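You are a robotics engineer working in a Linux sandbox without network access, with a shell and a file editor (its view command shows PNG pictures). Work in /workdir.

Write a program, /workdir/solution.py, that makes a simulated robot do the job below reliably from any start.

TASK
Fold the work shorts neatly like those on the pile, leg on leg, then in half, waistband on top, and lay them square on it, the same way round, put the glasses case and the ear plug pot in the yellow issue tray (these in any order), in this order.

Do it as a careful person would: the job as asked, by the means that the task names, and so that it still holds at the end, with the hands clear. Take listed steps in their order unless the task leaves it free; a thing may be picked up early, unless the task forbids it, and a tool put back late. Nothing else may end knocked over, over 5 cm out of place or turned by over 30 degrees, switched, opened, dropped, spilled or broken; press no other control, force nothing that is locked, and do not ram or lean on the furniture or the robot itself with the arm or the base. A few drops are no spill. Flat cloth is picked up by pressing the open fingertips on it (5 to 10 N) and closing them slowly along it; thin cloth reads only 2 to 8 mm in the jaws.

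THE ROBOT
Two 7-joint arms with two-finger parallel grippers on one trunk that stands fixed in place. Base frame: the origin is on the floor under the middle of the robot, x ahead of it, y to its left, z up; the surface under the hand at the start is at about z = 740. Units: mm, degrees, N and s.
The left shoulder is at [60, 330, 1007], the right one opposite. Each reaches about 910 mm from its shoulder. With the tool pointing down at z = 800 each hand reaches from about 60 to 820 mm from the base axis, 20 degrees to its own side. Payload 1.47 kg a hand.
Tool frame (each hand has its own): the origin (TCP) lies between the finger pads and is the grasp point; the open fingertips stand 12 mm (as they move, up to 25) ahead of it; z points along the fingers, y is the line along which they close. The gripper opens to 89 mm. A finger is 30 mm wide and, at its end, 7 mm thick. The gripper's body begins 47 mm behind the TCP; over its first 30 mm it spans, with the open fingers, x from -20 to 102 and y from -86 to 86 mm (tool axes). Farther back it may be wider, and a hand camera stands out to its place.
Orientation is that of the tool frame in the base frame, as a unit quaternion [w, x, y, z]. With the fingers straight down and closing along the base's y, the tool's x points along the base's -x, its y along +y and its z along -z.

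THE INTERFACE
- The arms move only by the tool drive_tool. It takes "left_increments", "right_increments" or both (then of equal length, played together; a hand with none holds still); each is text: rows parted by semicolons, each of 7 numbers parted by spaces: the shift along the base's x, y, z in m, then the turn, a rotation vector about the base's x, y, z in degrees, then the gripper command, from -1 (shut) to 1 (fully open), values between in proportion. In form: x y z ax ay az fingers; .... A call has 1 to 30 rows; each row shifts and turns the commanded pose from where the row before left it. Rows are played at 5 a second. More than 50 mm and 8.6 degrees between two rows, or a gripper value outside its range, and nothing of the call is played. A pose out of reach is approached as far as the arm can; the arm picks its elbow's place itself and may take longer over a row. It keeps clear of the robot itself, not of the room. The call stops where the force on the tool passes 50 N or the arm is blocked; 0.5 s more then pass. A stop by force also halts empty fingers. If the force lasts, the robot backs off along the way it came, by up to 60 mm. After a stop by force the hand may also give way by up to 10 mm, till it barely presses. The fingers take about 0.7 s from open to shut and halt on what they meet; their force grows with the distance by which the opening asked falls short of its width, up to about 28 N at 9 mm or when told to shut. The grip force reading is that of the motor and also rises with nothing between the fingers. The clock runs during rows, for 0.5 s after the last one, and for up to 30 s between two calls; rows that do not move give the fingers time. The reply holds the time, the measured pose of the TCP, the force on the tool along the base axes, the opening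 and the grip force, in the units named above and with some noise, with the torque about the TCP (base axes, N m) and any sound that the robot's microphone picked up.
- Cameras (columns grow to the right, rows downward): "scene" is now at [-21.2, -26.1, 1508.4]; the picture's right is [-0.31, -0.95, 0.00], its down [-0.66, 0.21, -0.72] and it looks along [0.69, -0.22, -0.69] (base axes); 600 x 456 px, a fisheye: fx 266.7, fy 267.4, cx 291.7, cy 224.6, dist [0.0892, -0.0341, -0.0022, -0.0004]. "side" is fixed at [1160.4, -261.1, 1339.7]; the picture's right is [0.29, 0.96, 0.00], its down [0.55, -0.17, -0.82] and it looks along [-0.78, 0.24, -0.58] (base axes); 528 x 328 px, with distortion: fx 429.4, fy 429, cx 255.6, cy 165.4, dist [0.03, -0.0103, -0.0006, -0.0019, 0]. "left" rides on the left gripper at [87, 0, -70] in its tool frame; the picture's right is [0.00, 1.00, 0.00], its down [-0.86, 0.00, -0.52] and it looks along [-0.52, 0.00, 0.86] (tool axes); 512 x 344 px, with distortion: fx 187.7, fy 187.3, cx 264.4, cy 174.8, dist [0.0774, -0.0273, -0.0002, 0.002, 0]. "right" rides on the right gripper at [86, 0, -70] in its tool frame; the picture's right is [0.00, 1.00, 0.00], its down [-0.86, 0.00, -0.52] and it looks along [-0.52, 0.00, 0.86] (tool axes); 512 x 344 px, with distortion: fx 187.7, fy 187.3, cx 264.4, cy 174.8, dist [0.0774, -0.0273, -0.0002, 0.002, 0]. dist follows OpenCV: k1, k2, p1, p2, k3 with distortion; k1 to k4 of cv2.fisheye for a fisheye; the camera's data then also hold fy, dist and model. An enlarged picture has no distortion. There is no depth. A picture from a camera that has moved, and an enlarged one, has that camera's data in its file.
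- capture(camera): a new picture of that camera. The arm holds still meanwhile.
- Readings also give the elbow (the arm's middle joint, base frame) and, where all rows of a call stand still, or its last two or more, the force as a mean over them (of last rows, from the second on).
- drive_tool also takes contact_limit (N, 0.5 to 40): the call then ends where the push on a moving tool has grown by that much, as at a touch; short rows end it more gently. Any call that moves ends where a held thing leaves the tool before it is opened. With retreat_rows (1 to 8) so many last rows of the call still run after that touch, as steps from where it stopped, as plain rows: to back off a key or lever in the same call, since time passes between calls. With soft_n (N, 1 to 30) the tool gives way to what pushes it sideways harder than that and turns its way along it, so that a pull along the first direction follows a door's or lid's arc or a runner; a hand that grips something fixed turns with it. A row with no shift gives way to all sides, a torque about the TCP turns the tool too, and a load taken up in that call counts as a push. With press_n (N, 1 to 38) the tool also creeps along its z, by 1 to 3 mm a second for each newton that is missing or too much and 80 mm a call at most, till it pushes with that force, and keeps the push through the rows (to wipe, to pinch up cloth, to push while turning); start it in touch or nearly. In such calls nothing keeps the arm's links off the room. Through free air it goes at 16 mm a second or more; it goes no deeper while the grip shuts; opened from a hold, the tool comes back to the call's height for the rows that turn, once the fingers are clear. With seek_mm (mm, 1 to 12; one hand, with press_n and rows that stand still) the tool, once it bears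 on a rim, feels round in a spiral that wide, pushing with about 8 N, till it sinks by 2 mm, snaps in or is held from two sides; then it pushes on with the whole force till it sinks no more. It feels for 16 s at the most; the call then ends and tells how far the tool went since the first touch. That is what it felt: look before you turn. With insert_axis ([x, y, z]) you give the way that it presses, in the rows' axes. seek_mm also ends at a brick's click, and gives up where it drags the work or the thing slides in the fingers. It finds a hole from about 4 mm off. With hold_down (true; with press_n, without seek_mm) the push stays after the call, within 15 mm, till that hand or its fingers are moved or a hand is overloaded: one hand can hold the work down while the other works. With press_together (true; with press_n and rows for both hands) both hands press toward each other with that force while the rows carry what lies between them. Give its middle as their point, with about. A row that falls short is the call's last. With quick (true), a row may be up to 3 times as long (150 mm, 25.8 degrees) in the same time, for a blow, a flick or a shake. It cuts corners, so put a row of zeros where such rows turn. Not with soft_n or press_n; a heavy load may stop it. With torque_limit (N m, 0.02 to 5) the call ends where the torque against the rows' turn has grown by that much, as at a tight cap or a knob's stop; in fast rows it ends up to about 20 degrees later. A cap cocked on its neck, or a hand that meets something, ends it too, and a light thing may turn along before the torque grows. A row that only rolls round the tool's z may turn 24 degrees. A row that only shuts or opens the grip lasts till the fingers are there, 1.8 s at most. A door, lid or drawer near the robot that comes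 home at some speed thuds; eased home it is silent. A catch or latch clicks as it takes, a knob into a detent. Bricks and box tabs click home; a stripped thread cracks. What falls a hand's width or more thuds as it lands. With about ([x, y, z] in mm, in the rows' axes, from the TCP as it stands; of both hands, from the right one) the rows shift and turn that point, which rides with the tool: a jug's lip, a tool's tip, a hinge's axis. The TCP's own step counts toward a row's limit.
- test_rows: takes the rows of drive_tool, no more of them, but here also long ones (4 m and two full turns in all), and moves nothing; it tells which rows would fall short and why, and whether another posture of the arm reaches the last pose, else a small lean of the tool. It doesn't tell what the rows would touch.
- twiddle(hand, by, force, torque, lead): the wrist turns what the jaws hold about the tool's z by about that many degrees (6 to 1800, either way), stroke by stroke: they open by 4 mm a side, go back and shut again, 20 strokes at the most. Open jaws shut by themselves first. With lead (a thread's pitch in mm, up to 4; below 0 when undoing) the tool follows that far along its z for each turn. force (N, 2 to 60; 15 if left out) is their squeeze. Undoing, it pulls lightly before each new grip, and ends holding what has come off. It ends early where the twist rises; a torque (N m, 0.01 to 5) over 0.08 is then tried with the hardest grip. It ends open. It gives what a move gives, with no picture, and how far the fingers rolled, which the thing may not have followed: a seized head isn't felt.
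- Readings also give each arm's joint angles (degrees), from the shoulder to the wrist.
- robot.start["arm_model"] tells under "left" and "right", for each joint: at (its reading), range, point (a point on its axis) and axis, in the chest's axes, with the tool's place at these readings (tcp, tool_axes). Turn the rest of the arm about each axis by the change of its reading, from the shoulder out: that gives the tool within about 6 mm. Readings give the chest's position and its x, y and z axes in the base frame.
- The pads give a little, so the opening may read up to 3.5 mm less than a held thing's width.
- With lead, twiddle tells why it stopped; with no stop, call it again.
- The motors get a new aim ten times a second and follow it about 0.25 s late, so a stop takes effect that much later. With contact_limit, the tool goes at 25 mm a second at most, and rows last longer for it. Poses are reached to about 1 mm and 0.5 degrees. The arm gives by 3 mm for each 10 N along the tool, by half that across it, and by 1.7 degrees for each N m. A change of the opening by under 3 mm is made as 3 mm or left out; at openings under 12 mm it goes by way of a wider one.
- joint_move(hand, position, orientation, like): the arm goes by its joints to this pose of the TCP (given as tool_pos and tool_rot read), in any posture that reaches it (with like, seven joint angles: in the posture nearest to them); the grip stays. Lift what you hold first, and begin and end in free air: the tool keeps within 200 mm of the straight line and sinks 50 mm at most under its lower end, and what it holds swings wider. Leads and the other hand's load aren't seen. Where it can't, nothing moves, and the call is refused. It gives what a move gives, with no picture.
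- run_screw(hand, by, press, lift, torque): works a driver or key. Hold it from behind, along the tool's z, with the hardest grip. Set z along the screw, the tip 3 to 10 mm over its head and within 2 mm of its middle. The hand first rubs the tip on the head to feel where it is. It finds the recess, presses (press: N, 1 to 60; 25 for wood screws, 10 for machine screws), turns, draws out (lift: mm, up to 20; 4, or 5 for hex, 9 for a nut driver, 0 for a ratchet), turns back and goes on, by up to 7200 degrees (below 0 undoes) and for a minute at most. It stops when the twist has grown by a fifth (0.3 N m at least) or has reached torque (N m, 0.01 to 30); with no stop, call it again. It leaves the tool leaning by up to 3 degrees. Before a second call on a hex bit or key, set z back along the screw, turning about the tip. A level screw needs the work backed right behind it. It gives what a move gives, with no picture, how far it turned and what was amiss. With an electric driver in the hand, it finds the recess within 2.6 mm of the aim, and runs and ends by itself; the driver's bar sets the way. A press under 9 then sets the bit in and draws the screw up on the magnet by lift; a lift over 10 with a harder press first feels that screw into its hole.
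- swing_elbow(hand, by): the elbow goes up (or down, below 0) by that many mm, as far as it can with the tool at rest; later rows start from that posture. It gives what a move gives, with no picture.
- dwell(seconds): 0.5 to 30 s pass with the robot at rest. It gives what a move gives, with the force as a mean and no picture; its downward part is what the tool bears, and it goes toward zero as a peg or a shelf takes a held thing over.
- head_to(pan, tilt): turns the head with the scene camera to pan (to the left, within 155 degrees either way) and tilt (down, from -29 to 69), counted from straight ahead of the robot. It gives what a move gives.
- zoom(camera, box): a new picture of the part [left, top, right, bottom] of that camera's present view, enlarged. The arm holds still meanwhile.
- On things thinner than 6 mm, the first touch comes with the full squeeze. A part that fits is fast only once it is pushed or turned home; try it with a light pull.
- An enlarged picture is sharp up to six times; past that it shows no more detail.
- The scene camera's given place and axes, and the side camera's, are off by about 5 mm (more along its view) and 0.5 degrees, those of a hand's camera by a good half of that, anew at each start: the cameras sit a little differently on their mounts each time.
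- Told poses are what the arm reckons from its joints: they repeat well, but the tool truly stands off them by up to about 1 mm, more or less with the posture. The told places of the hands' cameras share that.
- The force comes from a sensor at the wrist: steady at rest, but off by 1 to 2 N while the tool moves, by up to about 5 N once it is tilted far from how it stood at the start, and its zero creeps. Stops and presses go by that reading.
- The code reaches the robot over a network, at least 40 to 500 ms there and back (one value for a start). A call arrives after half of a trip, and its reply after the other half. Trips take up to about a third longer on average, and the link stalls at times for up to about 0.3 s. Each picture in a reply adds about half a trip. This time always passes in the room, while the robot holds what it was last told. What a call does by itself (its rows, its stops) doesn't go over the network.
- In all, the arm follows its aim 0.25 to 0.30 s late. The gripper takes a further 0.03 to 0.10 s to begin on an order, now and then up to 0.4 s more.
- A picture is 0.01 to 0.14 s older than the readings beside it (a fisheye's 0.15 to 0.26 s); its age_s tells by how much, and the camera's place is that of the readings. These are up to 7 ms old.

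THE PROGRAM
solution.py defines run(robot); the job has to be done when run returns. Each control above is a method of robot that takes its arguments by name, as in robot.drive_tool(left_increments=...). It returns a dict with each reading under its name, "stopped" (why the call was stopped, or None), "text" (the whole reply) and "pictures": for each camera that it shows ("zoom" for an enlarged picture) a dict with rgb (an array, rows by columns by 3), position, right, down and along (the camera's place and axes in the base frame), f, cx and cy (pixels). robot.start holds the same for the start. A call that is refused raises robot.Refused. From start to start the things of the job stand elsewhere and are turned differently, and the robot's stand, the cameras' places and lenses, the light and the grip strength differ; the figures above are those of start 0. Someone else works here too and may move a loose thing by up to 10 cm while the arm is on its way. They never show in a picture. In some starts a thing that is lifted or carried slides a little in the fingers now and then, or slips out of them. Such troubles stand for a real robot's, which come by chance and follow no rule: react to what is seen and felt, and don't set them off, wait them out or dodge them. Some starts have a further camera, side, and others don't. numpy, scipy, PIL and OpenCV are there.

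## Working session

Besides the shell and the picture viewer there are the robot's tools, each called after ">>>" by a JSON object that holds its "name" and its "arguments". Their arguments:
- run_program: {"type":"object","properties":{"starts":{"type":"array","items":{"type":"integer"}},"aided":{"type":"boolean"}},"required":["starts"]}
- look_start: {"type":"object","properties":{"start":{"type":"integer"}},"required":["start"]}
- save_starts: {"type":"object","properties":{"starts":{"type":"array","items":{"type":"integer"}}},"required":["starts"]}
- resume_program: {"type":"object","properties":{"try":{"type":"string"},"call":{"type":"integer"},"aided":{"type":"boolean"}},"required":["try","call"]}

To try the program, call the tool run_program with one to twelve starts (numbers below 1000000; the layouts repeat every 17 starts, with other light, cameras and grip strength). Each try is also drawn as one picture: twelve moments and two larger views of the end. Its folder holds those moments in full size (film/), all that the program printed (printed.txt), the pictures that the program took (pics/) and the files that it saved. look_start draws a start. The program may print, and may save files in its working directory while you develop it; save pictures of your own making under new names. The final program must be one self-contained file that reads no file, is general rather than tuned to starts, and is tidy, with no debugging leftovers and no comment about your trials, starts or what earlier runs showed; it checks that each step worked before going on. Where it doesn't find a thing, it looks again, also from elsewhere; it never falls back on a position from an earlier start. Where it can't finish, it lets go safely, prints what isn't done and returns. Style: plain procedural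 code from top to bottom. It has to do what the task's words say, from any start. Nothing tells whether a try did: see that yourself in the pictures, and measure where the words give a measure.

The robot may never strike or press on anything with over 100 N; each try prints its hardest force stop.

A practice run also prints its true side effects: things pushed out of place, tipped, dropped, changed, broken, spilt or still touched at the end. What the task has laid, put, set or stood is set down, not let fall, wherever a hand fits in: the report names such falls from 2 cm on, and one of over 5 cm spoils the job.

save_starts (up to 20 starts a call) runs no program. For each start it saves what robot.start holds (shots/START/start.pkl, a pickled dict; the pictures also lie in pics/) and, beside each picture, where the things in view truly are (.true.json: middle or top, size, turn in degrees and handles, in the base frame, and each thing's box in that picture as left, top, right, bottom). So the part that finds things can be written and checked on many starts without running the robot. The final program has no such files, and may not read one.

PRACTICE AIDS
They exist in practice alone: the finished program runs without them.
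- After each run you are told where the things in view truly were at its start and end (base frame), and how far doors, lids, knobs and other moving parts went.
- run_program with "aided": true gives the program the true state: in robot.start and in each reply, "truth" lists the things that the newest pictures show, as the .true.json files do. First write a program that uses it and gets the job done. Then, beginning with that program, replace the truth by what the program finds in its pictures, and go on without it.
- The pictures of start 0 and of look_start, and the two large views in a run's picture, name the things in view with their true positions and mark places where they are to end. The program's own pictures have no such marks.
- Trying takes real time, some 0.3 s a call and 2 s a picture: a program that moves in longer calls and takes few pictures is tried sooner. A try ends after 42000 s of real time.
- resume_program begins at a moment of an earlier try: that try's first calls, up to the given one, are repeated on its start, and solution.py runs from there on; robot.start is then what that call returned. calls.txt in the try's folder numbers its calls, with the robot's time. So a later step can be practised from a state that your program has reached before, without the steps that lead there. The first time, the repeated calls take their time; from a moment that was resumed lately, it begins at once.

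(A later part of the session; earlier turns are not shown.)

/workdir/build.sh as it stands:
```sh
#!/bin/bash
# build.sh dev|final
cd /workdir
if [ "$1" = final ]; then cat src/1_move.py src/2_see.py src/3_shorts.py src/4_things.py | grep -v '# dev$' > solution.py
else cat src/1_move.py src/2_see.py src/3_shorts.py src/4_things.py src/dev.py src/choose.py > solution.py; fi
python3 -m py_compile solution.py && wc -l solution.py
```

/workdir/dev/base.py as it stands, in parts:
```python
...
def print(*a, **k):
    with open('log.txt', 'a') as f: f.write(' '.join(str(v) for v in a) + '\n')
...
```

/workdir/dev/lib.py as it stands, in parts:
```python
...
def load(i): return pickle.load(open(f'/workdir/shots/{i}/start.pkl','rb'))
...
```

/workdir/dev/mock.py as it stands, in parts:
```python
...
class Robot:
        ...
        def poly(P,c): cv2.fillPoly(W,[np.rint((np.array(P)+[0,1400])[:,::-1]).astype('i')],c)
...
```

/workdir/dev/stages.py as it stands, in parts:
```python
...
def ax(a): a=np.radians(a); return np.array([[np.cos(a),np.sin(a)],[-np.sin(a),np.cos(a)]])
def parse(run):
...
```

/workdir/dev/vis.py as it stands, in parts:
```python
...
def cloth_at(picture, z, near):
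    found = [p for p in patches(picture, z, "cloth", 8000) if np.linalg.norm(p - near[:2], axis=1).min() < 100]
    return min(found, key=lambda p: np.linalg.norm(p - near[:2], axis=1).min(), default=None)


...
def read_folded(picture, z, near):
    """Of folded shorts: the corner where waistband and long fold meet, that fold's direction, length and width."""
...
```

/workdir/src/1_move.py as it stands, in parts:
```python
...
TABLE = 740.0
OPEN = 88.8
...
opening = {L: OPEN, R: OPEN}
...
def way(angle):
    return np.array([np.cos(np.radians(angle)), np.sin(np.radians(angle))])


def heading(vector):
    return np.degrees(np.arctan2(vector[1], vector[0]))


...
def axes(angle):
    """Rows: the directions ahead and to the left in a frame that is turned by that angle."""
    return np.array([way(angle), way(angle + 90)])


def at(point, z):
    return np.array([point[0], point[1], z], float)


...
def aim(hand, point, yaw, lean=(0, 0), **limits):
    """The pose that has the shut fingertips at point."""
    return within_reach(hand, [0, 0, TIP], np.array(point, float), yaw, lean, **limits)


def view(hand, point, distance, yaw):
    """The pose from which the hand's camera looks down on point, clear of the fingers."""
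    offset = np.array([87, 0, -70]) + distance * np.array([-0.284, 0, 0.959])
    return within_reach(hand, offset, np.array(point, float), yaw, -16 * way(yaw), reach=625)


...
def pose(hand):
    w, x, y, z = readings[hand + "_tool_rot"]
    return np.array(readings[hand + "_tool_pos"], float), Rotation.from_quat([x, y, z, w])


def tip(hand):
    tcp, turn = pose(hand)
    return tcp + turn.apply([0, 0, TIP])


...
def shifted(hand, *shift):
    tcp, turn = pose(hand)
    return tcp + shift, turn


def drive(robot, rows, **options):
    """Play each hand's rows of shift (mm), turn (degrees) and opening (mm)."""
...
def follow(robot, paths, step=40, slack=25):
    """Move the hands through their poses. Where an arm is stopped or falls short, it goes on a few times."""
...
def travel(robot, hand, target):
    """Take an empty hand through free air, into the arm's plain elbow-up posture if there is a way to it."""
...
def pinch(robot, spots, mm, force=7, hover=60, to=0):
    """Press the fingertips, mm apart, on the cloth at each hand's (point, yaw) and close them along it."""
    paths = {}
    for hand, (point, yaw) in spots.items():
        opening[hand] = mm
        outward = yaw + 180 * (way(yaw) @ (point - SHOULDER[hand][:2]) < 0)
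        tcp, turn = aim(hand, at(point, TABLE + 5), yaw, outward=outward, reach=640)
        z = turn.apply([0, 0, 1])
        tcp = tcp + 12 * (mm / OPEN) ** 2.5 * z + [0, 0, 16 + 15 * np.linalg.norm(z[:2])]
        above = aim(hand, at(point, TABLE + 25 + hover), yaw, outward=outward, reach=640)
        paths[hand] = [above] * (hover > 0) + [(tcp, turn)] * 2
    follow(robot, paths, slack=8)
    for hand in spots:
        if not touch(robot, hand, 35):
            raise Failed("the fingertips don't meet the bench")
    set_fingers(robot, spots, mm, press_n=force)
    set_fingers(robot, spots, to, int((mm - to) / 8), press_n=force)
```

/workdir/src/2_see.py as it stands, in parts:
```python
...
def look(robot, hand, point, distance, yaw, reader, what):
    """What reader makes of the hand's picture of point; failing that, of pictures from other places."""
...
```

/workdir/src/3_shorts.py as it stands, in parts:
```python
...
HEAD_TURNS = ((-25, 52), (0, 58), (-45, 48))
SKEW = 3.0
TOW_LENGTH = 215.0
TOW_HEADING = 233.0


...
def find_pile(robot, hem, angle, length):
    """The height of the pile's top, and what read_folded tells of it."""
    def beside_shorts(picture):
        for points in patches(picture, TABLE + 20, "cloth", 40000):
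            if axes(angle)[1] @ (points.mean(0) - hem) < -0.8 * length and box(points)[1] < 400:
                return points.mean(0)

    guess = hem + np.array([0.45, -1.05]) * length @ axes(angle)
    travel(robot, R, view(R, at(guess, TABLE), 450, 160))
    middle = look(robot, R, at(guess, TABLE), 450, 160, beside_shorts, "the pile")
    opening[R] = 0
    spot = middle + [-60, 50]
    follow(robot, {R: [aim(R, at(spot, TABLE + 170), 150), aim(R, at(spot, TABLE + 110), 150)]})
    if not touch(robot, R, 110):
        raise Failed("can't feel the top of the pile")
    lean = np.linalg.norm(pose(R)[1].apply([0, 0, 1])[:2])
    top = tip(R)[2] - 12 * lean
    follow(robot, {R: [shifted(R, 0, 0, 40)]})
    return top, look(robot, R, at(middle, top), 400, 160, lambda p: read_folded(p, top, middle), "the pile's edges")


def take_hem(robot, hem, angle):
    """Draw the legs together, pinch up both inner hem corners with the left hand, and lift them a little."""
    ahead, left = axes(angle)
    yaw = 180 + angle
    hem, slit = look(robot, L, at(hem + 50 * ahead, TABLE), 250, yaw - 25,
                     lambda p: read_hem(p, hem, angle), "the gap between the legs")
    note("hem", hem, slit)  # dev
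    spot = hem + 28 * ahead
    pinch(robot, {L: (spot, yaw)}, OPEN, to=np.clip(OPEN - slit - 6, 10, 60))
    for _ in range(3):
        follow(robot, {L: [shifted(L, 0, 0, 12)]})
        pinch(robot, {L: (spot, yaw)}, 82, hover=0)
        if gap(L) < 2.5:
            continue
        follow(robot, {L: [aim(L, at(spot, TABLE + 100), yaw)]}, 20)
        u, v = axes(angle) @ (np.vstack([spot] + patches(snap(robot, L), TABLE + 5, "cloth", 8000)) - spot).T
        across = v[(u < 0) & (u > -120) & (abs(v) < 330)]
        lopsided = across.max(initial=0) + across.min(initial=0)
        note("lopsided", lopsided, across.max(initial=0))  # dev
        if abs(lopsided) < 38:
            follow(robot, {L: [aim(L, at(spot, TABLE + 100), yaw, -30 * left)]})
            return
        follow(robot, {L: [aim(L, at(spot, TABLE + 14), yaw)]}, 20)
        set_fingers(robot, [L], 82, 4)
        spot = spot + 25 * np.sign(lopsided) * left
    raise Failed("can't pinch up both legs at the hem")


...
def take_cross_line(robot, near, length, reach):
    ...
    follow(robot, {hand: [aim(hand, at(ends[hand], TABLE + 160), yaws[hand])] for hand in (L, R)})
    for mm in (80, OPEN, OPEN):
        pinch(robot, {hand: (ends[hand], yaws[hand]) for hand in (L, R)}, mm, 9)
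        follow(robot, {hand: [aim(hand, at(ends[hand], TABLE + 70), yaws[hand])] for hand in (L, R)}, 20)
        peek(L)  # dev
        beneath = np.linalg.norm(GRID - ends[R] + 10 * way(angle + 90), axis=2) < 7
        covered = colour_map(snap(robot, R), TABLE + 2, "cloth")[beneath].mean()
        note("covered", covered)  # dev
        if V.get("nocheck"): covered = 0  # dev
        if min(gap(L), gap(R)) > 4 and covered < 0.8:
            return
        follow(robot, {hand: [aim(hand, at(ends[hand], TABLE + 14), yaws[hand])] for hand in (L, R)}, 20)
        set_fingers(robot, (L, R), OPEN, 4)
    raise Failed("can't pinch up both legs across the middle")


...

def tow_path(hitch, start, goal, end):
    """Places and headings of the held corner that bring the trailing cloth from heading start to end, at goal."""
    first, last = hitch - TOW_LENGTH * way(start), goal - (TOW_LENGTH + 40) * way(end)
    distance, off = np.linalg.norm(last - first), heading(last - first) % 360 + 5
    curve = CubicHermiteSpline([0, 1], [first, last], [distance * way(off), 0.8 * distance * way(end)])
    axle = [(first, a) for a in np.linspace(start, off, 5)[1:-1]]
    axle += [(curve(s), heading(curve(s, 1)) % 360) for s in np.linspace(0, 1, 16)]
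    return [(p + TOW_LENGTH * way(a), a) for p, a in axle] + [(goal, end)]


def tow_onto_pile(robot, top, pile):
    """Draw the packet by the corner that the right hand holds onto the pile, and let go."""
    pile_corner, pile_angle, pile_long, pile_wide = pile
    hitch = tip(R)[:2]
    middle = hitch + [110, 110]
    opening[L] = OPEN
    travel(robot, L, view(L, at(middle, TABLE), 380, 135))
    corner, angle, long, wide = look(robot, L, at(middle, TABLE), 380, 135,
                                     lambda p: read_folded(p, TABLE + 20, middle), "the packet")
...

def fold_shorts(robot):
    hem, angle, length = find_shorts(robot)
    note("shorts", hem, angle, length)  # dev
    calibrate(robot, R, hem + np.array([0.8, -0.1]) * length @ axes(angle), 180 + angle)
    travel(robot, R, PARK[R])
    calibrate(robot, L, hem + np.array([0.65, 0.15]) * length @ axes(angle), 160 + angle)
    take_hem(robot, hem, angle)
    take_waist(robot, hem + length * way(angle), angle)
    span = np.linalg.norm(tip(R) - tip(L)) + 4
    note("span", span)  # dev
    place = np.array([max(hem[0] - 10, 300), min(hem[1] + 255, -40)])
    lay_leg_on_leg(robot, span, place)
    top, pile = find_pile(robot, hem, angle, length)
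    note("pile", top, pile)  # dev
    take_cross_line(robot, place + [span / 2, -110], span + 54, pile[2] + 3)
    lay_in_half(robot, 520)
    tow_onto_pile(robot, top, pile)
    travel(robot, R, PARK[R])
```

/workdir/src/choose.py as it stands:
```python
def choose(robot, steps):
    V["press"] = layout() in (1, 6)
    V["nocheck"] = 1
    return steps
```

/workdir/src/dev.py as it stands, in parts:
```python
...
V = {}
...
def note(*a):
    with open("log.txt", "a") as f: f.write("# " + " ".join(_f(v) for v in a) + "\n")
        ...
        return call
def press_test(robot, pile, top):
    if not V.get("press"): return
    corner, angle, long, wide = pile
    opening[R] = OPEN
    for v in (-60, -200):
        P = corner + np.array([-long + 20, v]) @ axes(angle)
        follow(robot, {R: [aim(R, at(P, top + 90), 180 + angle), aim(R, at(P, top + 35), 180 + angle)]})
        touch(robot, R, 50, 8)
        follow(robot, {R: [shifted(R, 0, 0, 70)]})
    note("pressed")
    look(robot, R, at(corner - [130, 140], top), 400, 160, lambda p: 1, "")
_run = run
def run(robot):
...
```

```bash
cd /workdir && grep -n -E "cross_line|both/follow|lay_in_half|tow_onto|own|pinch/" runs/016_start4/log.txt | sed -n '20,140p' | cut -c1-210 | sed 's/ j\[[^]]*\]//g' | tail -62
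```

```text
51:      own [[339,-60,742],[339,-453,741],[832,-434,745],[831,-81,751]] neck [862,-253,760] c [608,-255,757] top 864
53: 33   59.4 both/follow  | L [403,-359,1024] ln49 F[1,-1,-1] g4.0 | R [781,-533,972] ln17 F[-1,1,-1] g5.5
54:      own [[321,-333,783],[311,-357,790],[761,-555,794],[776,-522,794]] neck [807,-541,984] c [567,-444,898] top 1042
56:      own [[320,-335,783],[310,-358,791],[764,-550,793],[777,-518,794]] neck [807,-542,984] c [567,-443,898] top 1042
57: 35   66.0 both/follow  | L [473,-60,774] ln30 F[2,0,0] g4.0 | R [891,-73,771] ln53 F[-3,0,0] g5.5
58:      own [[412,-297,742],[413,-304,747],[904,-246,759],[902,-237,744]] neck [907,-68,794] c [671,-159,749] top 798
59: 36   67.9 both/follow  | L [403,-32,756] ln29 F[1,0,0] g4.0 | R [822,-33,755] ln36 F[0,0,2] g5.5
60:      own [[352,-275,742],[354,-282,745],[840,-205,761],[840,-197,745]] neck [845,-25,772] c [605,-127,746] top 779
62:      own [[352,-275,742],[354,-282,746],[841,-205,761],[840,-197,745]] neck [851,-9,752] c [605,-126,745] top 767
72: 46   88.5 take_cross_line/travel  | L [470,251,1001] ln0 F[0,0,0] g28.0
73: 47   91.4 take_cross_line/travel  | R [594,-99,1055] ln16 F[-1,0,0] g88.5
77: 50   95.2 take_cross_line/follow  | L [583,-26,901] ln0 F[0,0,0] g88.8 | R [556,-241,901] ln0 F[0,0,0] g88.5
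78: 51   97.6 pinch/follow  | L [581,-27,751] ln0 F[0,0,0] g80.0 | R [556,-242,752] ln0 F[0,0,1] g80.5
79:      own [[352,-275,742],[354,-282,746],[841,-205,761],[840,-197,745]] neck [851,-9,752] c [605,-126,745] top 766
80: 52   99.3 pinch/touch  | L [582,-28,735] ln0 F[0,0,2] g80.0
81:      own [[352,-275,742],[354,-282,746],[841,-205,761],[840,-197,745]] neck [851,-9,752] c [605,-126,745] top 763
82: 53  101.0 pinch/touch  | R [556,-242,736] ln0 F[-1,1,2] g80.8
83: 54  101.7 pinch/set_fingers  | L [582,-28,735] ln0 F[0,0,4] g80.0 | R [556,-242,735] ln0 F[-1,1,5] g81.2
84:      own [[352,-275,742],[354,-282,746],[841,-205,761],[840,-197,745]] neck [851,-10,752] c [605,-126,745] top 763
85: 55  106.0 pinch/set_fingers  | L [583,-32,745] ln0 F[1,-1,10] g10.5 | R [558,-241,745] ln0 F[0,0,9] g12.0
86:      own [[380,-275,743],[388,-284,752],[811,-200,761],[810,-192,745]] neck [819,-5,752] c [602,-126,747] top 781
87: 56  107.5 take_cross_line/follow  | L [579,-25,803] ln0 F[0,-3,0] g9.2 | R [553,-240,805] ln0 F[0,3,0] g11.5
88:      own [[394,-272,742],[402,-283,748],[784,-196,761],[783,-188,745]] neck [798,-1,750] c [595,-122,763] top 836
89: 57    0.0 take_cross_line/peek left
90: 58    0.0 take_cross_line/snap right
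91:      own [[394,-272,742],[402,-283,747],[784,-196,761],[783,-188,745]] neck [798,-1,750] c [594,-122,763] top 836
93: 59  110.8 both/follow  | L [788,-25,994] ln31 F[0,-4,-2] g8.8 | R [790,-241,995] ln15 F[-1,4,0] g10.5
94:      own [[812,-280,810],[776,-300,830],[854,-163,764],[819,-156,749]] neck [846,19,771] c [800,-118,902] top 1023
95: 60  116.2 both/follow  | L [524,-24,763] ln20 F[1,-4,0] g8.8 | R [521,-243,761] ln20 F[0,4,1] g10.5
96:      own [[697,-280,745],[659,-292,742],[768,-164,765],[766,-158,745]] neck [757,28,753] c [609,-117,752] top 792
97: 61  121.1 lay_in_half/follow  | L [502,38,960] ln20 F[0,0,0] g34.0
98:      own [[698,-280,743],[660,-292,742],[768,-166,764],[766,-159,744]] neck [757,27,752] c [607,-118,750] top 788
99: 62  124.7 tow_onto_pile/travel  | L [594,-95,1004] ln16 F[0,0,0] g34.0
104: 65  127.4 tow_onto_pile/follow  | R [591,-275,765] ln20 F[-2,0,0] g10.0
105:      own [[759,-263,742],[725,-288,742],[794,-136,763],[789,-131,744]] neck [729,46,752] c [627,-136,751] top 793
106: 66  128.8 tow_onto_pile/follow  | R [667,-282,764] ln19 F[-1,0,0] g10.0
107:      own [[822,-216,742],[798,-251,742],[813,-85,763],[807,-82,744]] neck [693,66,752] c [656,-138,751] top 792
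108: 67  131.3 tow_onto_pile/follow  | R [691,-361,765] ln20 F[0,1,0] g10.0
109:      own [[842,-256,742],[824,-294,741],[814,-133,764],[808,-129,745]] neck [670,-3,753] c [665,-211,751] top 793
110: 68  133.1 tow_onto_pile/follow  | R [710,-448,765] ln19 F[0,1,0] g9.5
111:      own [[856,-338,742],[839,-376,741],[822,-215,764],[816,-213,744]] neck [673,-92,753] c [677,-300,751] top 793
112: 69  134.8 tow_onto_pile/follow  | R [720,-536,794] ln20 F[0,1,-1] g9.5
113:      own [[867,-434,741],[850,-473,742],[831,-310,763],[825,-307,744]] neck [681,-188,752] c [688,-395,755] top 821
114: 70  136.7 tow_onto_pile/follow  | R [719,-625,804] ln19 F[0,1,-1] g10.0
115:      own [[869,-534,741],[853,-568,742],[838,-407,763],[832,-404,744]] neck [692,-281,752] c [692,-487,757] top 831
116: 71  138.5 tow_onto_pile/follow  | R [700,-709,802] ln20 F[0,2,0] g10.0
117:      own [[858,-630,742],[840,-658,741],[850,-503,763],[844,-500,744]] neck [721,-359,753] c [695,-561,763] top 829
118: 72  140.2 tow_onto_pile/follow  | R [652,-778,796] ln19 F[0,1,0] g10.0
119:      own [[825,-737,741],[802,-756,741],[850,-625,757],[842,-619,741]] neck [770,-449,751] c [688,-631,771] top 824
120: 73  142.0 tow_onto_pile/follow  | R [567,-816,790] ln20 F[1,2,0] g10.5
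121:      own [[741,-834,747],[722,-839,751],[807,-732,757],[798,-723,742]] neck [784,-539,747] c [651,-687,778] top 818
122: 74  143.6 tow_onto_pile/follow  | R [488,-848,791] ln20 F[1,2,0] g10.5
123:      own [[664,-900,768],[644,-900,773],[742,-804,790],[744,-794,774]] neck [757,-611,787] c [594,-733,782] top 819
124: 75  146.5 tow_onto_pile/follow  | R [427,-844,880] ln19 F[-1,0,0] g34.5
125:      own [[664,-900,769],[644,-900,773],[742,-804,790],[744,-794,774]] neck [757,-611,787] c [593,-733,781] top 805
126: 76  148.2 tow_onto_pile/travel  | L [469,200,1049] ln0 F[0,0,0] g88.5
167:112  203.2 set_down/touch  | L [731,196,747] ln0 F[0,0,1] g36.8
168:113  205.0 set_down/set_fingers  | L [732,197,747] ln0 F[0,0,0] g46.5
169:114  206.7 set_down/follow  | L [731,197,837] ln0 F[0,0,0] g46.5
195:137  242.2 set_down/touch  | L [691,145,747] ln0 F[0,0,0] g48.0
196:138  243.2 set_down/set_fingers  | L [691,145,747] ln0 F[0,0,0] g57.5
197:139  244.9 set_down/follow  | L [691,144,838] ln0 F[0,0,0] g57.5
```

```bash
cd /workdir && ls shots | head -30; ls shots/0 shots/0/pics; python3 -c "
import json,glob
for f in sorted(glob.glob('shots/0/pics/*scene*.true.json')):
    for a in json.load(open(f)): print(a)
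"; ls pics; du -sh runs
```

```text
0
1
10
11
12
13
14
15
16
2
3
4
5
6
7
8
9
shots/0:
pics
start.pkl

shots/0/pics:
000_left.json
000_left.png
000_left.true.json
000_right.json
000_right.png
000_right.true.json
000_scene.json
000_scene.png
000_scene.true.json
000_side.json
000_side.png
000_side.true.json
time_s
things
a.png
m0.png
m1.png
m2.png
t1.png
89M	runs
```

```bash
cd /workdir && python3 -c "
import json,glob
for a in json.load(open('shots/0/pics/000_scene.true.json'))['things']: print(json.dumps(a))
"
```

```text
{"name": "blue work shorts", "centre": [638.0, -305.0, 743.0], "corners": [[879.0, -503.0, 747.0], [879.0, -111.0, 751.0], [400.0, 12.0, 747.0], [400.0, -622.0, 746.0]], "top_z": 758.0, "own_corners": [[400.0, 12.0, 747.0], [400.0, -622.0, 746.0], [879.0, -503.0, 747.0], [879.0, -111.0, 751.0]], "lies_open": 1.0, "neck": [880.0, -305.0, 742.0], "box": [236, 197, 410, 317]}
{"name": "glasses case", "centre": [502.0, 221.0, 756.0], "size": [48.0, 140.0, 32.0], "yaw": -55.0, "tilt": 0, "foot_top_z": [740.0, 772.0], "box": [157, 287, 191, 321]}
{"name": "yellow issue tray", "top": [690.0, 115.0, 744.0], "size": [170.0, 120.0], "yaw": 0.0}
{"name": "ear plug pot", "centre": [519.0, 112.0, 756.0], "size": [38.0, 38.0, 33.0], "yaw": -174.0, "tilt": 0, "foot_top_z": [740.0, 773.0], "box": [197, 284, 211, 299]}
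{"name": "issue tray", "centre": [690.0, 115.0, 760.0], "size": [190.0, 140.0, 40.0], "yaw": 0.0, "tilt": 0, "foot_top_z": [740.0, 780.0], "box": [179, 229, 221, 280]}
```

```bash
cd /workdir && python3 -c "
import json,glob
seen=set()
for f in sorted(glob.glob('shots/*/pics/*.true.json')):
  for a in json.load(open(f))['things']:
    if a['name'] not in ('blue work shorts','glasses case','yellow issue tray','ear plug pot','issue tray') and (f.split('/')[1],a['name']) not in seen: seen.add((f.split('/')[1],a['name'])); print(f.split('/')[1],json.dumps(a)[:260])
" | head -12
```

```text
(no output)
```

```bash
cd /workdir && cat > dev/tow.py <<'EOF'
import sys; sys.path.insert(0,'/workdir/dev')
from stages import *
from scipy.interpolate import CubicSpline
from scipy.optimize import least_squares
np.set_printoptions(precision=1)
def hd(v): return np.degrees(np.arctan2(v[...,1],v[...,0]))
D=[]
for run in sys.argv[1:]:
    S,N=parse(run)
    t=[i for i,s in enumerate(S) if s['who']=='tow_onto_pile/follow'][:-1]
    idx=[t[0]-1]+t
    H=np.array([S[i]['R'][:2] for i in idx]); O=np.array([S[i]['own'][:,:2] for i in idx])
    D.append((run,H,hd(O[:,5]-H),hd((O[:,2]+O[:,3]+2*O[:,4])/4-H),N))
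def sim(H,a0,L1,L2,pc,pa):
    cs=CubicSpline(np.arange(len(H)),H); P=cs(np.linspace(0,len(H)-1,(len(H)-1)*20+1)); a=np.radians(a0); out=[a]
    for p,q in zip(P[:-1],P[1:]):
        v=(ax(pa)@(q-pc))[1]; Lx=np.interp(v,[-150,0],[L2,L1])
        d=q-p; a-= (np.cos(a)*d[1]-np.sin(a)*d[0])/Lx; out.append(a)
    return np.degrees(out[::20])
def res(x,show=0):
    r=[]
    for run,H,c,w,N in D:
        m=sim(H,c[0]+x[2],x[0],x[1],np.array(N['pile'][1:3]),N['pile'][3])-x[2]
        if show: print(run,'err',c-m,'\n   c',c,'top-c',(w-c)[[0,-1]])
        e=c-m; r+=list(e[1:-1]*.3)+[e[-1]]
    return r
f=least_squares(res,[215,215,0]); print(f.x); res(f.x,1)
EOF
python3 dev/tow.py 016_1 016_8 016_12 016_13 016_2 016_4
```

```text
[223.3 155.4  -6.1]
016_1 err [-0.  -0.1  0.2  0.4  1.4  2.6  2.1  0.6 -0.5 -0.5  0.9] 
   c [55.9 65.9 75.7 77.9 80.5 81.9 80.5 76.4 70.3 63.4 60.3] top-c [-19.8 -20.1]
016_8 err [ 0.  -0.   0.1 -0.6 -0.4  0.7  0.9 -0.2 -1.4 -1.1 -0.2] 
   c [55.6 71.  85.7 86.7 87.4 88.  86.5 82.2 74.9 66.6 62. ] top-c [-21.9 -22.1]
016_12 err [  0.   -0.9  -0.3  -1.4  -1.7  -2.2  -4.5  -8.9 -11.7  -7.4  -1.4] 
   c [ 53.6  75.3  97.4 101.6 103.9 102.9  98.2  86.5  68.2  46.9  38.1] top-c [-22.2 -21.8]
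016_13 err [ 0.   0.9  1.6  0.7  0.2  0.3  1.6  0.4 -1.5 -0.4  2. ] 
   c [54.3 73.3 90.4 94.6 96.5 97.1 96.6 90.8 79.9 66.2 59.6] top-c [-19.  -19.4]
016_2 err [ 0.  -0.2  0.  -0.3  0.4  1.3  2.  -0.5 -2.2 -0.5  0.8] 
   c [55.5 72.3 88.4 91.8 93.8 93.9 92.7 84.3 72.6 58.5 50.6] top-c [-21.3 -20.8]
016_4 err [ 0.  -0.3 -0.5 -0.3 -0.3  0.1  0.9 -1.9 -3.9 -1.3  1.3] 
   c [ 55.5  75.5  94.4  99.8 102.6 102.8 101.1  91.9  76.2  56.9  47.3] top-c [-19.4 -18.7]
```

```bash
cd /workdir && python3 - <<'EOF'
import re
p='src/1_move.py'; s=open(p).read()
s=s.replace("above = aim(hand, at(point, TABLE + 25 + hover), yaw, outward=outward, reach=640)","above = aim(hand, at(point, TABLE + 25 + hover), yaw)")
open(p,'w').write(s)
p='src/3_shorts.py'; s=open(p).read()
s=s.replace("""SKEW = 3.0
TOW_LENGTH = 215.0
TOW_HEADING = 233.0
""","""# The legs narrow as they are drawn together; a cross fold this far off square gives the packet its width back.
SKEW = 4.5
# Drawn by its near right corner, the packet trails like a cart: its heading when square, its length on bench and pile.
TOW_HEADING = 229.0
TOW_LENGTHS = (223.0, 155.0)
""")
s=s.replace("250, yaw - 25,","250, yaw - 72,")
s=s.replace("""        follow(robot, {L: [shifted(L, 0, 0, 12)]})
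        pinch(robot, {L: (spot, yaw)}, 82, hover=0)""","""        for rise in (8, 4):
            drive(robot, {L: [[0, 0, rise, 0, 0, 0, opening[L]]]})
        pinch(robot, {L: (spot, yaw)}, 82, hover=0)""")
a=s.index("def tow_path"); b=s.index("def fold_shorts")
s=s[:a]+'''def tow_path(hitch, goal, turn, pile):
    """Poses for the right hand that take the held corner to goal, so that the packet comes round by that turn."""
    top, corner, angle = pile[:3]
    first, end = hitch - 215 * way(TOW_HEADING), TOW_HEADING + turn
    for _ in range(6):
        last = goal - 255 * way(end)
        distance, off = np.linalg.norm(last - first), heading(last - first) % 360 + 5
        curve = CubicHermiteSpline([0, 1], [first, last], [distance * way(off), 0.8 * distance * way(end)])
        points = [first + 215 * way(a) for a in np.linspace(TOW_HEADING, off, 5)[:-1]]
        points += [curve(s) + 215 * way(heading(curve(s, 1))) for s in np.linspace(0, 1, 16)] + [goal]
        course, poses = TOW_HEADING, []
        for before, point in zip(points, points[1:]):
            onto = axes(angle)[1] @ (corner - point)
            fade = np.exp(-np.linalg.norm(point - before) / np.interp(onto, [0, 150], TOW_LENGTHS))
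            pull = heading(point - before) % 360
            course = pull + 2 * np.degrees(np.arctan(np.tan(np.radians(course - pull) / 2) * fade))
            z = np.interp(onto, [-160, -40, 90, 190], [TABLE + 25, top + 33, top + 33, top + 20])
            poses.append(aim(R, at(point, z), 90 + course - TOW_HEADING, 20 * way(course - TOW_HEADING)))
        end += TOW_HEADING + turn - course
    note("tow end", end - TOW_HEADING, turn, course - TOW_HEADING, np.max(points, 0))  # dev
    return poses


def tow_onto_pile(robot, pile):
    """Draw the packet by the corner that the right hand holds onto the pile, and let go."""
    top, pile_corner, pile_angle, pile_long, pile_wide = pile
    hitch = tip(R)[:2]
    near = hitch + [110, 110]

    def packet(picture):
        found = read_folded(picture, TABLE + 20, near)
        return found and (*found, cloth_at(picture, TABLE + 20, near))

    opening[L] = OPEN
    travel(robot, L, view(L, at(near, TABLE), 380, 135))
    corner, angle, long, wide, points = look(robot, L, at(near, TABLE), 380, 135, packet, "the packet")
    note("packet", corner, angle, long, wide, "hitch", hitch)  # dev
    bounds = np.percentile((points - hitch) @ axes(angle / 2).T, [0.2, 99.8], axis=0)
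    note("bounds", bounds[0], bounds[1], bounds[1] - bounds[0])  # dev
    middle = pile_corner - np.array([pile_long, pile_wide + 6]) / 2 @ axes(pile_angle)
    goal = middle - bounds.mean(0) @ axes(pile_angle)
    note("goal", goal, pile_angle)  # dev
    follow(robot, {R: tow_path(hitch, goal, pile_angle - angle / 2, pile)}, 20)
    opening[R] = 34
    back = -way(pile_angle)
    follow(robot, {R: [pose(R), pose(R), shifted(R, *45 * back, 10), shifted(R, *60 * back, 90)]}, 20)
    travel(robot, L, aim(L, [470, 200, 1050], 170))
    points = look(robot, R, at(middle, top), 400, 160, lambda p: cloth_at(p, top + 8, middle), "the pile")
    bounds = np.percentile((points - pile_corner) @ axes(pile_angle).T, [0.2, 99.8], axis=0)
    note("final", bounds[0], bounds[1], bounds[1] - bounds[0])  # dev


'''+s[b:]
s=s.replace("""    return top, look(robot, R, at(middle, top), 400, 160, lambda p: read_folded(p, top, middle), "the pile's edges")""","""    return top, *look(robot, R, at(middle, top), 400, 160, lambda p: read_folded(p, top, middle), "the pile's edges")""")
s=s.replace("""    top, pile = find_pile(robot, hem, angle, length)
    note("pile", top, pile)  # dev""","""    pile = find_pile(robot, hem, angle, length)
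    note("pile", pile)  # dev""")
s=s.replace("span + 54, pile[2] + 3)","span + 54, pile[3] - 3)")
s=s.replace("tow_onto_pile(robot, top, pile)","tow_onto_pile(robot, pile)")
s=s.replace("""        if V.get("nocheck"): covered = 0  # dev
""","")
open(p,'w').write(s)
p='src/dev.py'; s=open(p).read()
a=s.index("def press_test"); b=s.index("_run = run")
open(p,'w').write(s[:a]+s[b:])
open('src/choose.py','w').write("def choose(robot, steps):\n    return steps\n")
EOF
cat dev/mock.py; ./build.sh dev && python3 dev/mock.py; grep '^#' /tmp/mock/log.txt | cut -c1-200
```

```text
# crude stand-in robot: catches python errors only. Renders a flat top-down world whose cloth jumps between stages.
import sys,os,numpy as np,cv2,runpy,traceback
from scipy.spatial.transform import Rotation as Rot
sys.path.insert(0,'/workdir/dev'); from lib import load
st=load(int(sys.argv[1]) if len(sys.argv)>1 else 12); O=np.array([400,-355.])
class Refused(Exception): pass
half=np.array([[480,0],[480,-195],[435,-195],[200,-285],[0,-317],[0,-34],[185,-5],[185,0]],float)
full=np.vstack([half,half[::-1]*[1,-1]])
pack=np.array([[0,0],[0,-190],[-45,-190],[-50,-300],[-270,-280],[-270,0]],float)
def rz(a): a=np.radians(a); return np.array([[np.cos(a),np.sin(a)],[-np.sin(a),np.cos(a)]])
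class Robot:
    Refused=Refused
    def __init__(s):
        s.start=st; st['truth']=[dict(name='ear plug pot',centre=[389,11,756])]; s.S={k:v for k,v in st.items() if k not in('pictures','text','truth')}; s.things={'pot':[389,11,0],'case':[476,131,56]}; s.held=None; s.packet=None
    def pose(s,h): w,x,y,z=s.S[h+'_tool_rot']; return np.array(s.S[h+'_tool_pos'],float),Rot.from_quat([x,y,z,w])
    def set(s,h,P,Q): x,y,z,w=Q.as_quat(); s.S[h+'_tool_pos']=list(P); s.S[h+'_tool_rot']=[w,x,y,z]
    def reply(s,stopped=None): s.S['t']+=1; return dict(s.S,stopped=stopped,text='',pictures={})
    def stack(s): return [f.name for f in traceback.extract_stack()]
    def drive_tool(s,**kw):
        stop=None; stk=s.stack()
        for h in('left','right'):
            if h+'_increments' not in kw: continue
            rows=np.array([[float(v) for v in r.split()] for r in kw[h+'_increments'].split(';')]); assert len(rows)<=30 and rows.shape[1]==7
            assert np.linalg.norm(rows[:,:3],axis=1).max()<=.05 and np.linalg.norm(rows[:,3:6],axis=1).max()<=8.6 and abs(rows[:,6]).max()<=1.00001
            P,Q=s.pose(h)
            for r in rows:
                P=P+r[:3]*1000; Q=Rot.from_rotvec(np.radians(r[3:6]))*Q; t=P+Q.apply([0,0,25])
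                if 'contact_limit' in kw and t[2]<(776 if t[1]<-700 else 749): stop='touch'; break
            s.set(h,P,Q); g=(rows[-1,6]+1)*44.4
            if 'press_n' in kw or s.S[h+'_finger_gap']==6: g=max(g,6)
            if 'put_in_tray' in stk and h=='left':
                for k,w in(('pot',38),('case',48)):
                    if g<w and (s.held==k or np.hypot(*(t[:2]-s.things[k][:2]))<15): s.held=k; g=w; s.things[k][:2]=t[:2]; break
                else: s.held=None
            s.S[h+'_finger_gap']=g
            if h=='right' and g==6 and ('lay_in_half' in stk or 'tow_onto_pile' in stk): s.packet=t[:2]+[240,250]
        return s.reply(stop)
    def joint_move(s,hand,position,orientation,like): w,x,y,z=orientation; s.set(hand,position,Rot.from_quat([x,y,z,w])); return s.reply()
    def head_to(s,pan,tilt): return s.reply()
    def test_rows(s,**kw): return dict(text='',stopped=None,pictures={})
    def swing_elbow(s,hand,by): return s.reply()
    def dwell(s,seconds): return s.reply()
    def capture(s,camera):
        p=dict(st['pictures'][camera]); W=np.zeros((1400,2400,3),'uint8'); W[:]=(95,155,115)
        def poly(P,c): cv2.fillPoly(W,[np.rint((np.array(P)+[0,1400])[:,::-1]).astype('i')],c)
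        def rect(c,a,l,w,col): poly(np.array([[l,w],[l,-w],[-l,-w],[-l,w]])/2@rz(a)+c,col)
        stk=s.stack(); B=(72,85,125)
        poly(pack@rz(-9)+[767,-735],B)
        if s.packet is not None: poly(pack+s.packet,B)
        elif 'take_cross_line' in stk: poly(half+[360,-75],B)
        elif 'take_hem' in stk and s.S['left_finger_gap']==6: poly(full*[1,.6]+O,B)
        elif 'find_pile' in stk: poly(half+[360,-75],B)
        else: poly(full+O,B)
        rect([690,65],0,190,140,(230,200,80)); rect(s.things['pot'][:2],0,36,36,(220,135,70)); rect(s.things['case'][:2],0 if s.things['case'][0]>600 else 56,140,48,(60,60,60))
        if camera in('left','right'):
            P,Q=s.pose(camera); p['position']=P+Q.apply([86.3,0,-70]); p['right'],p['down'],p['along']=Q.apply([[0,1,0],[-.856,0,-.516],[-.516,0,.856]])
        p.pop('dist'); p.pop('model',None); h,w=p['rgb'].shape[:2]; u,v=np.meshgrid(np.arange(w),np.arange(h))
        d=p['along']+(u-p['cx'])[...,None]/p['f']*p['right']+(v-p['cy'])[...,None]/p['fy']*p['down']
        X=p['position']+d*((750-p['position'][2])/np.minimum(d[...,2:],-1e-3))
        p['rgb']=cv2.remap(W,(X[...,1]+1400).astype('f'),X[...,0].astype('f'),cv2.INTER_LINEAR)
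        return dict(stopped=None,text='',pictures={camera:p})
os.makedirs('/tmp/mock',exist_ok=True); os.chdir('/tmp/mock'); open('log.txt','w').close()
runpy.run_path('/workdir/solution.py')['run'](Robot())
833 solution.py
Stopped: can't pinch up both legs across the middle. Not done: the shorts, folded and laid on the pile; the ear plug pot in the tray; the glasses case in the tray.
# shorts [ 404.5 -357. ] -0.2 479.8
# camera right None
# camera left None
# hem [ 399.7 -354.8] 54.0
# lopsided -2.4 192.8
# waist [ 880. -355.] -0.0
# span 441.2
# pile (773.5 [ 757.  -741.3] -8.9 253.5 277.2)
# piece [838. -76.] 0.0 474.0 306.0 121572
# covered 1.0
# covered 1.0
# covered 1.0
```

```bash
cd /workdir && sed 's/ j\[[^]]*\]//g' runs/016_start11/log.txt | grep -v own | sed -n '20,28p' | cut -c1-220; python3 - <<'EOF'
p='/workdir/dev/mock.py'; s=open(p).read()
s=s.replace("        elif 'take_cross_line' in stk: poly(half+[360,-75],B)","        elif 'take_cross_line' in stk and s.S['right_finger_gap']==6: pass\n        elif 'take_cross_line' in stk: poly(half+[360,-75],B)")
open(p,'w').write(s)
EOF
python3 dev/mock.py; grep '^#' /tmp/mock/log.txt | cut -c1-200 | tail -14
```

```text
 16   30.3 pinch/set_fingers  | L [333,-356,733] ln13 F[0,0,3] g88.8
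 17   34.3 pinch/set_fingers  | L [333,-357,745] ln14 F[1,1,9] g20.4
 18   35.5 take_hem/follow  | L [331,-356,751] ln14 F[0,0,0] g22.9 STOP stopped in row 1 (left hand): the held thing left the tool; the commanded pose is now the measured one
 19   36.9 let_go/set_fingers  | L [331,-356,751] ln14 F[0,0,0] g48.1
 20   38.9 let_go/follow  | L [331,-353,886] ln14 F[0,0,0] g48.1
 21   39.8 let_go/follow  | L [331,-353,890] ln14 F[0,0,0] g48.1
 22   40.7 let_go/follow  | L [330,-352,893] ln14 F[0,0,0] g48.1
 23   41.9 let_go/follow  | L [330,-352,901] ln14 F[0,0,0] g48.1
 24   42.9 let_go/set_fingers  | R [200,-850,975] ln0 F[0,0,0] g88.8
Done: the shorts lie folded on the pile, and the pot and the case are in the tray.
# pile (773.5 [ 757.  -741.3] -8.9 253.5 277.2)
# piece [838. -76.] 0.0 474.0 306.0 121572
# covered 0.0
# packet [756. -84.] 0.0 262.0 286.0 hitch [ 520.  -329.2]
# bounds [-26.  -40.8] [236.  245.2] [262. 286.]
# goal [ 490.4 -946.4] -8.9
# tow end -1.2 -8.9 -8.9 [ 730.4 -329.2]
# final [-281.4 -274.3] [-3.3 21.4] [278.1 295.7]
# found pot ([388.  11.] 34.0 32.0 0.0) tray ([687.  65.] 172.0 128.0 0.0)
# again ([398.   2.] 30.0 30.0 -90.0)
# found pot ([729.  97.] 36.0 36.0 -90.0) tray ([690.  65.] 174.0 128.0 0.0)
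# found case ([475.1 130.6] 130.7 45.3 56.3) tray ([687.  65.] 172.0 128.0 0.0)
# again ([481.8 140.2] 122.9 42.5 56.3)
# found case ([687.  45.] 128.0 40.0 0.0) tray ([690.  65.] 174.0 128.0 0.0)
```

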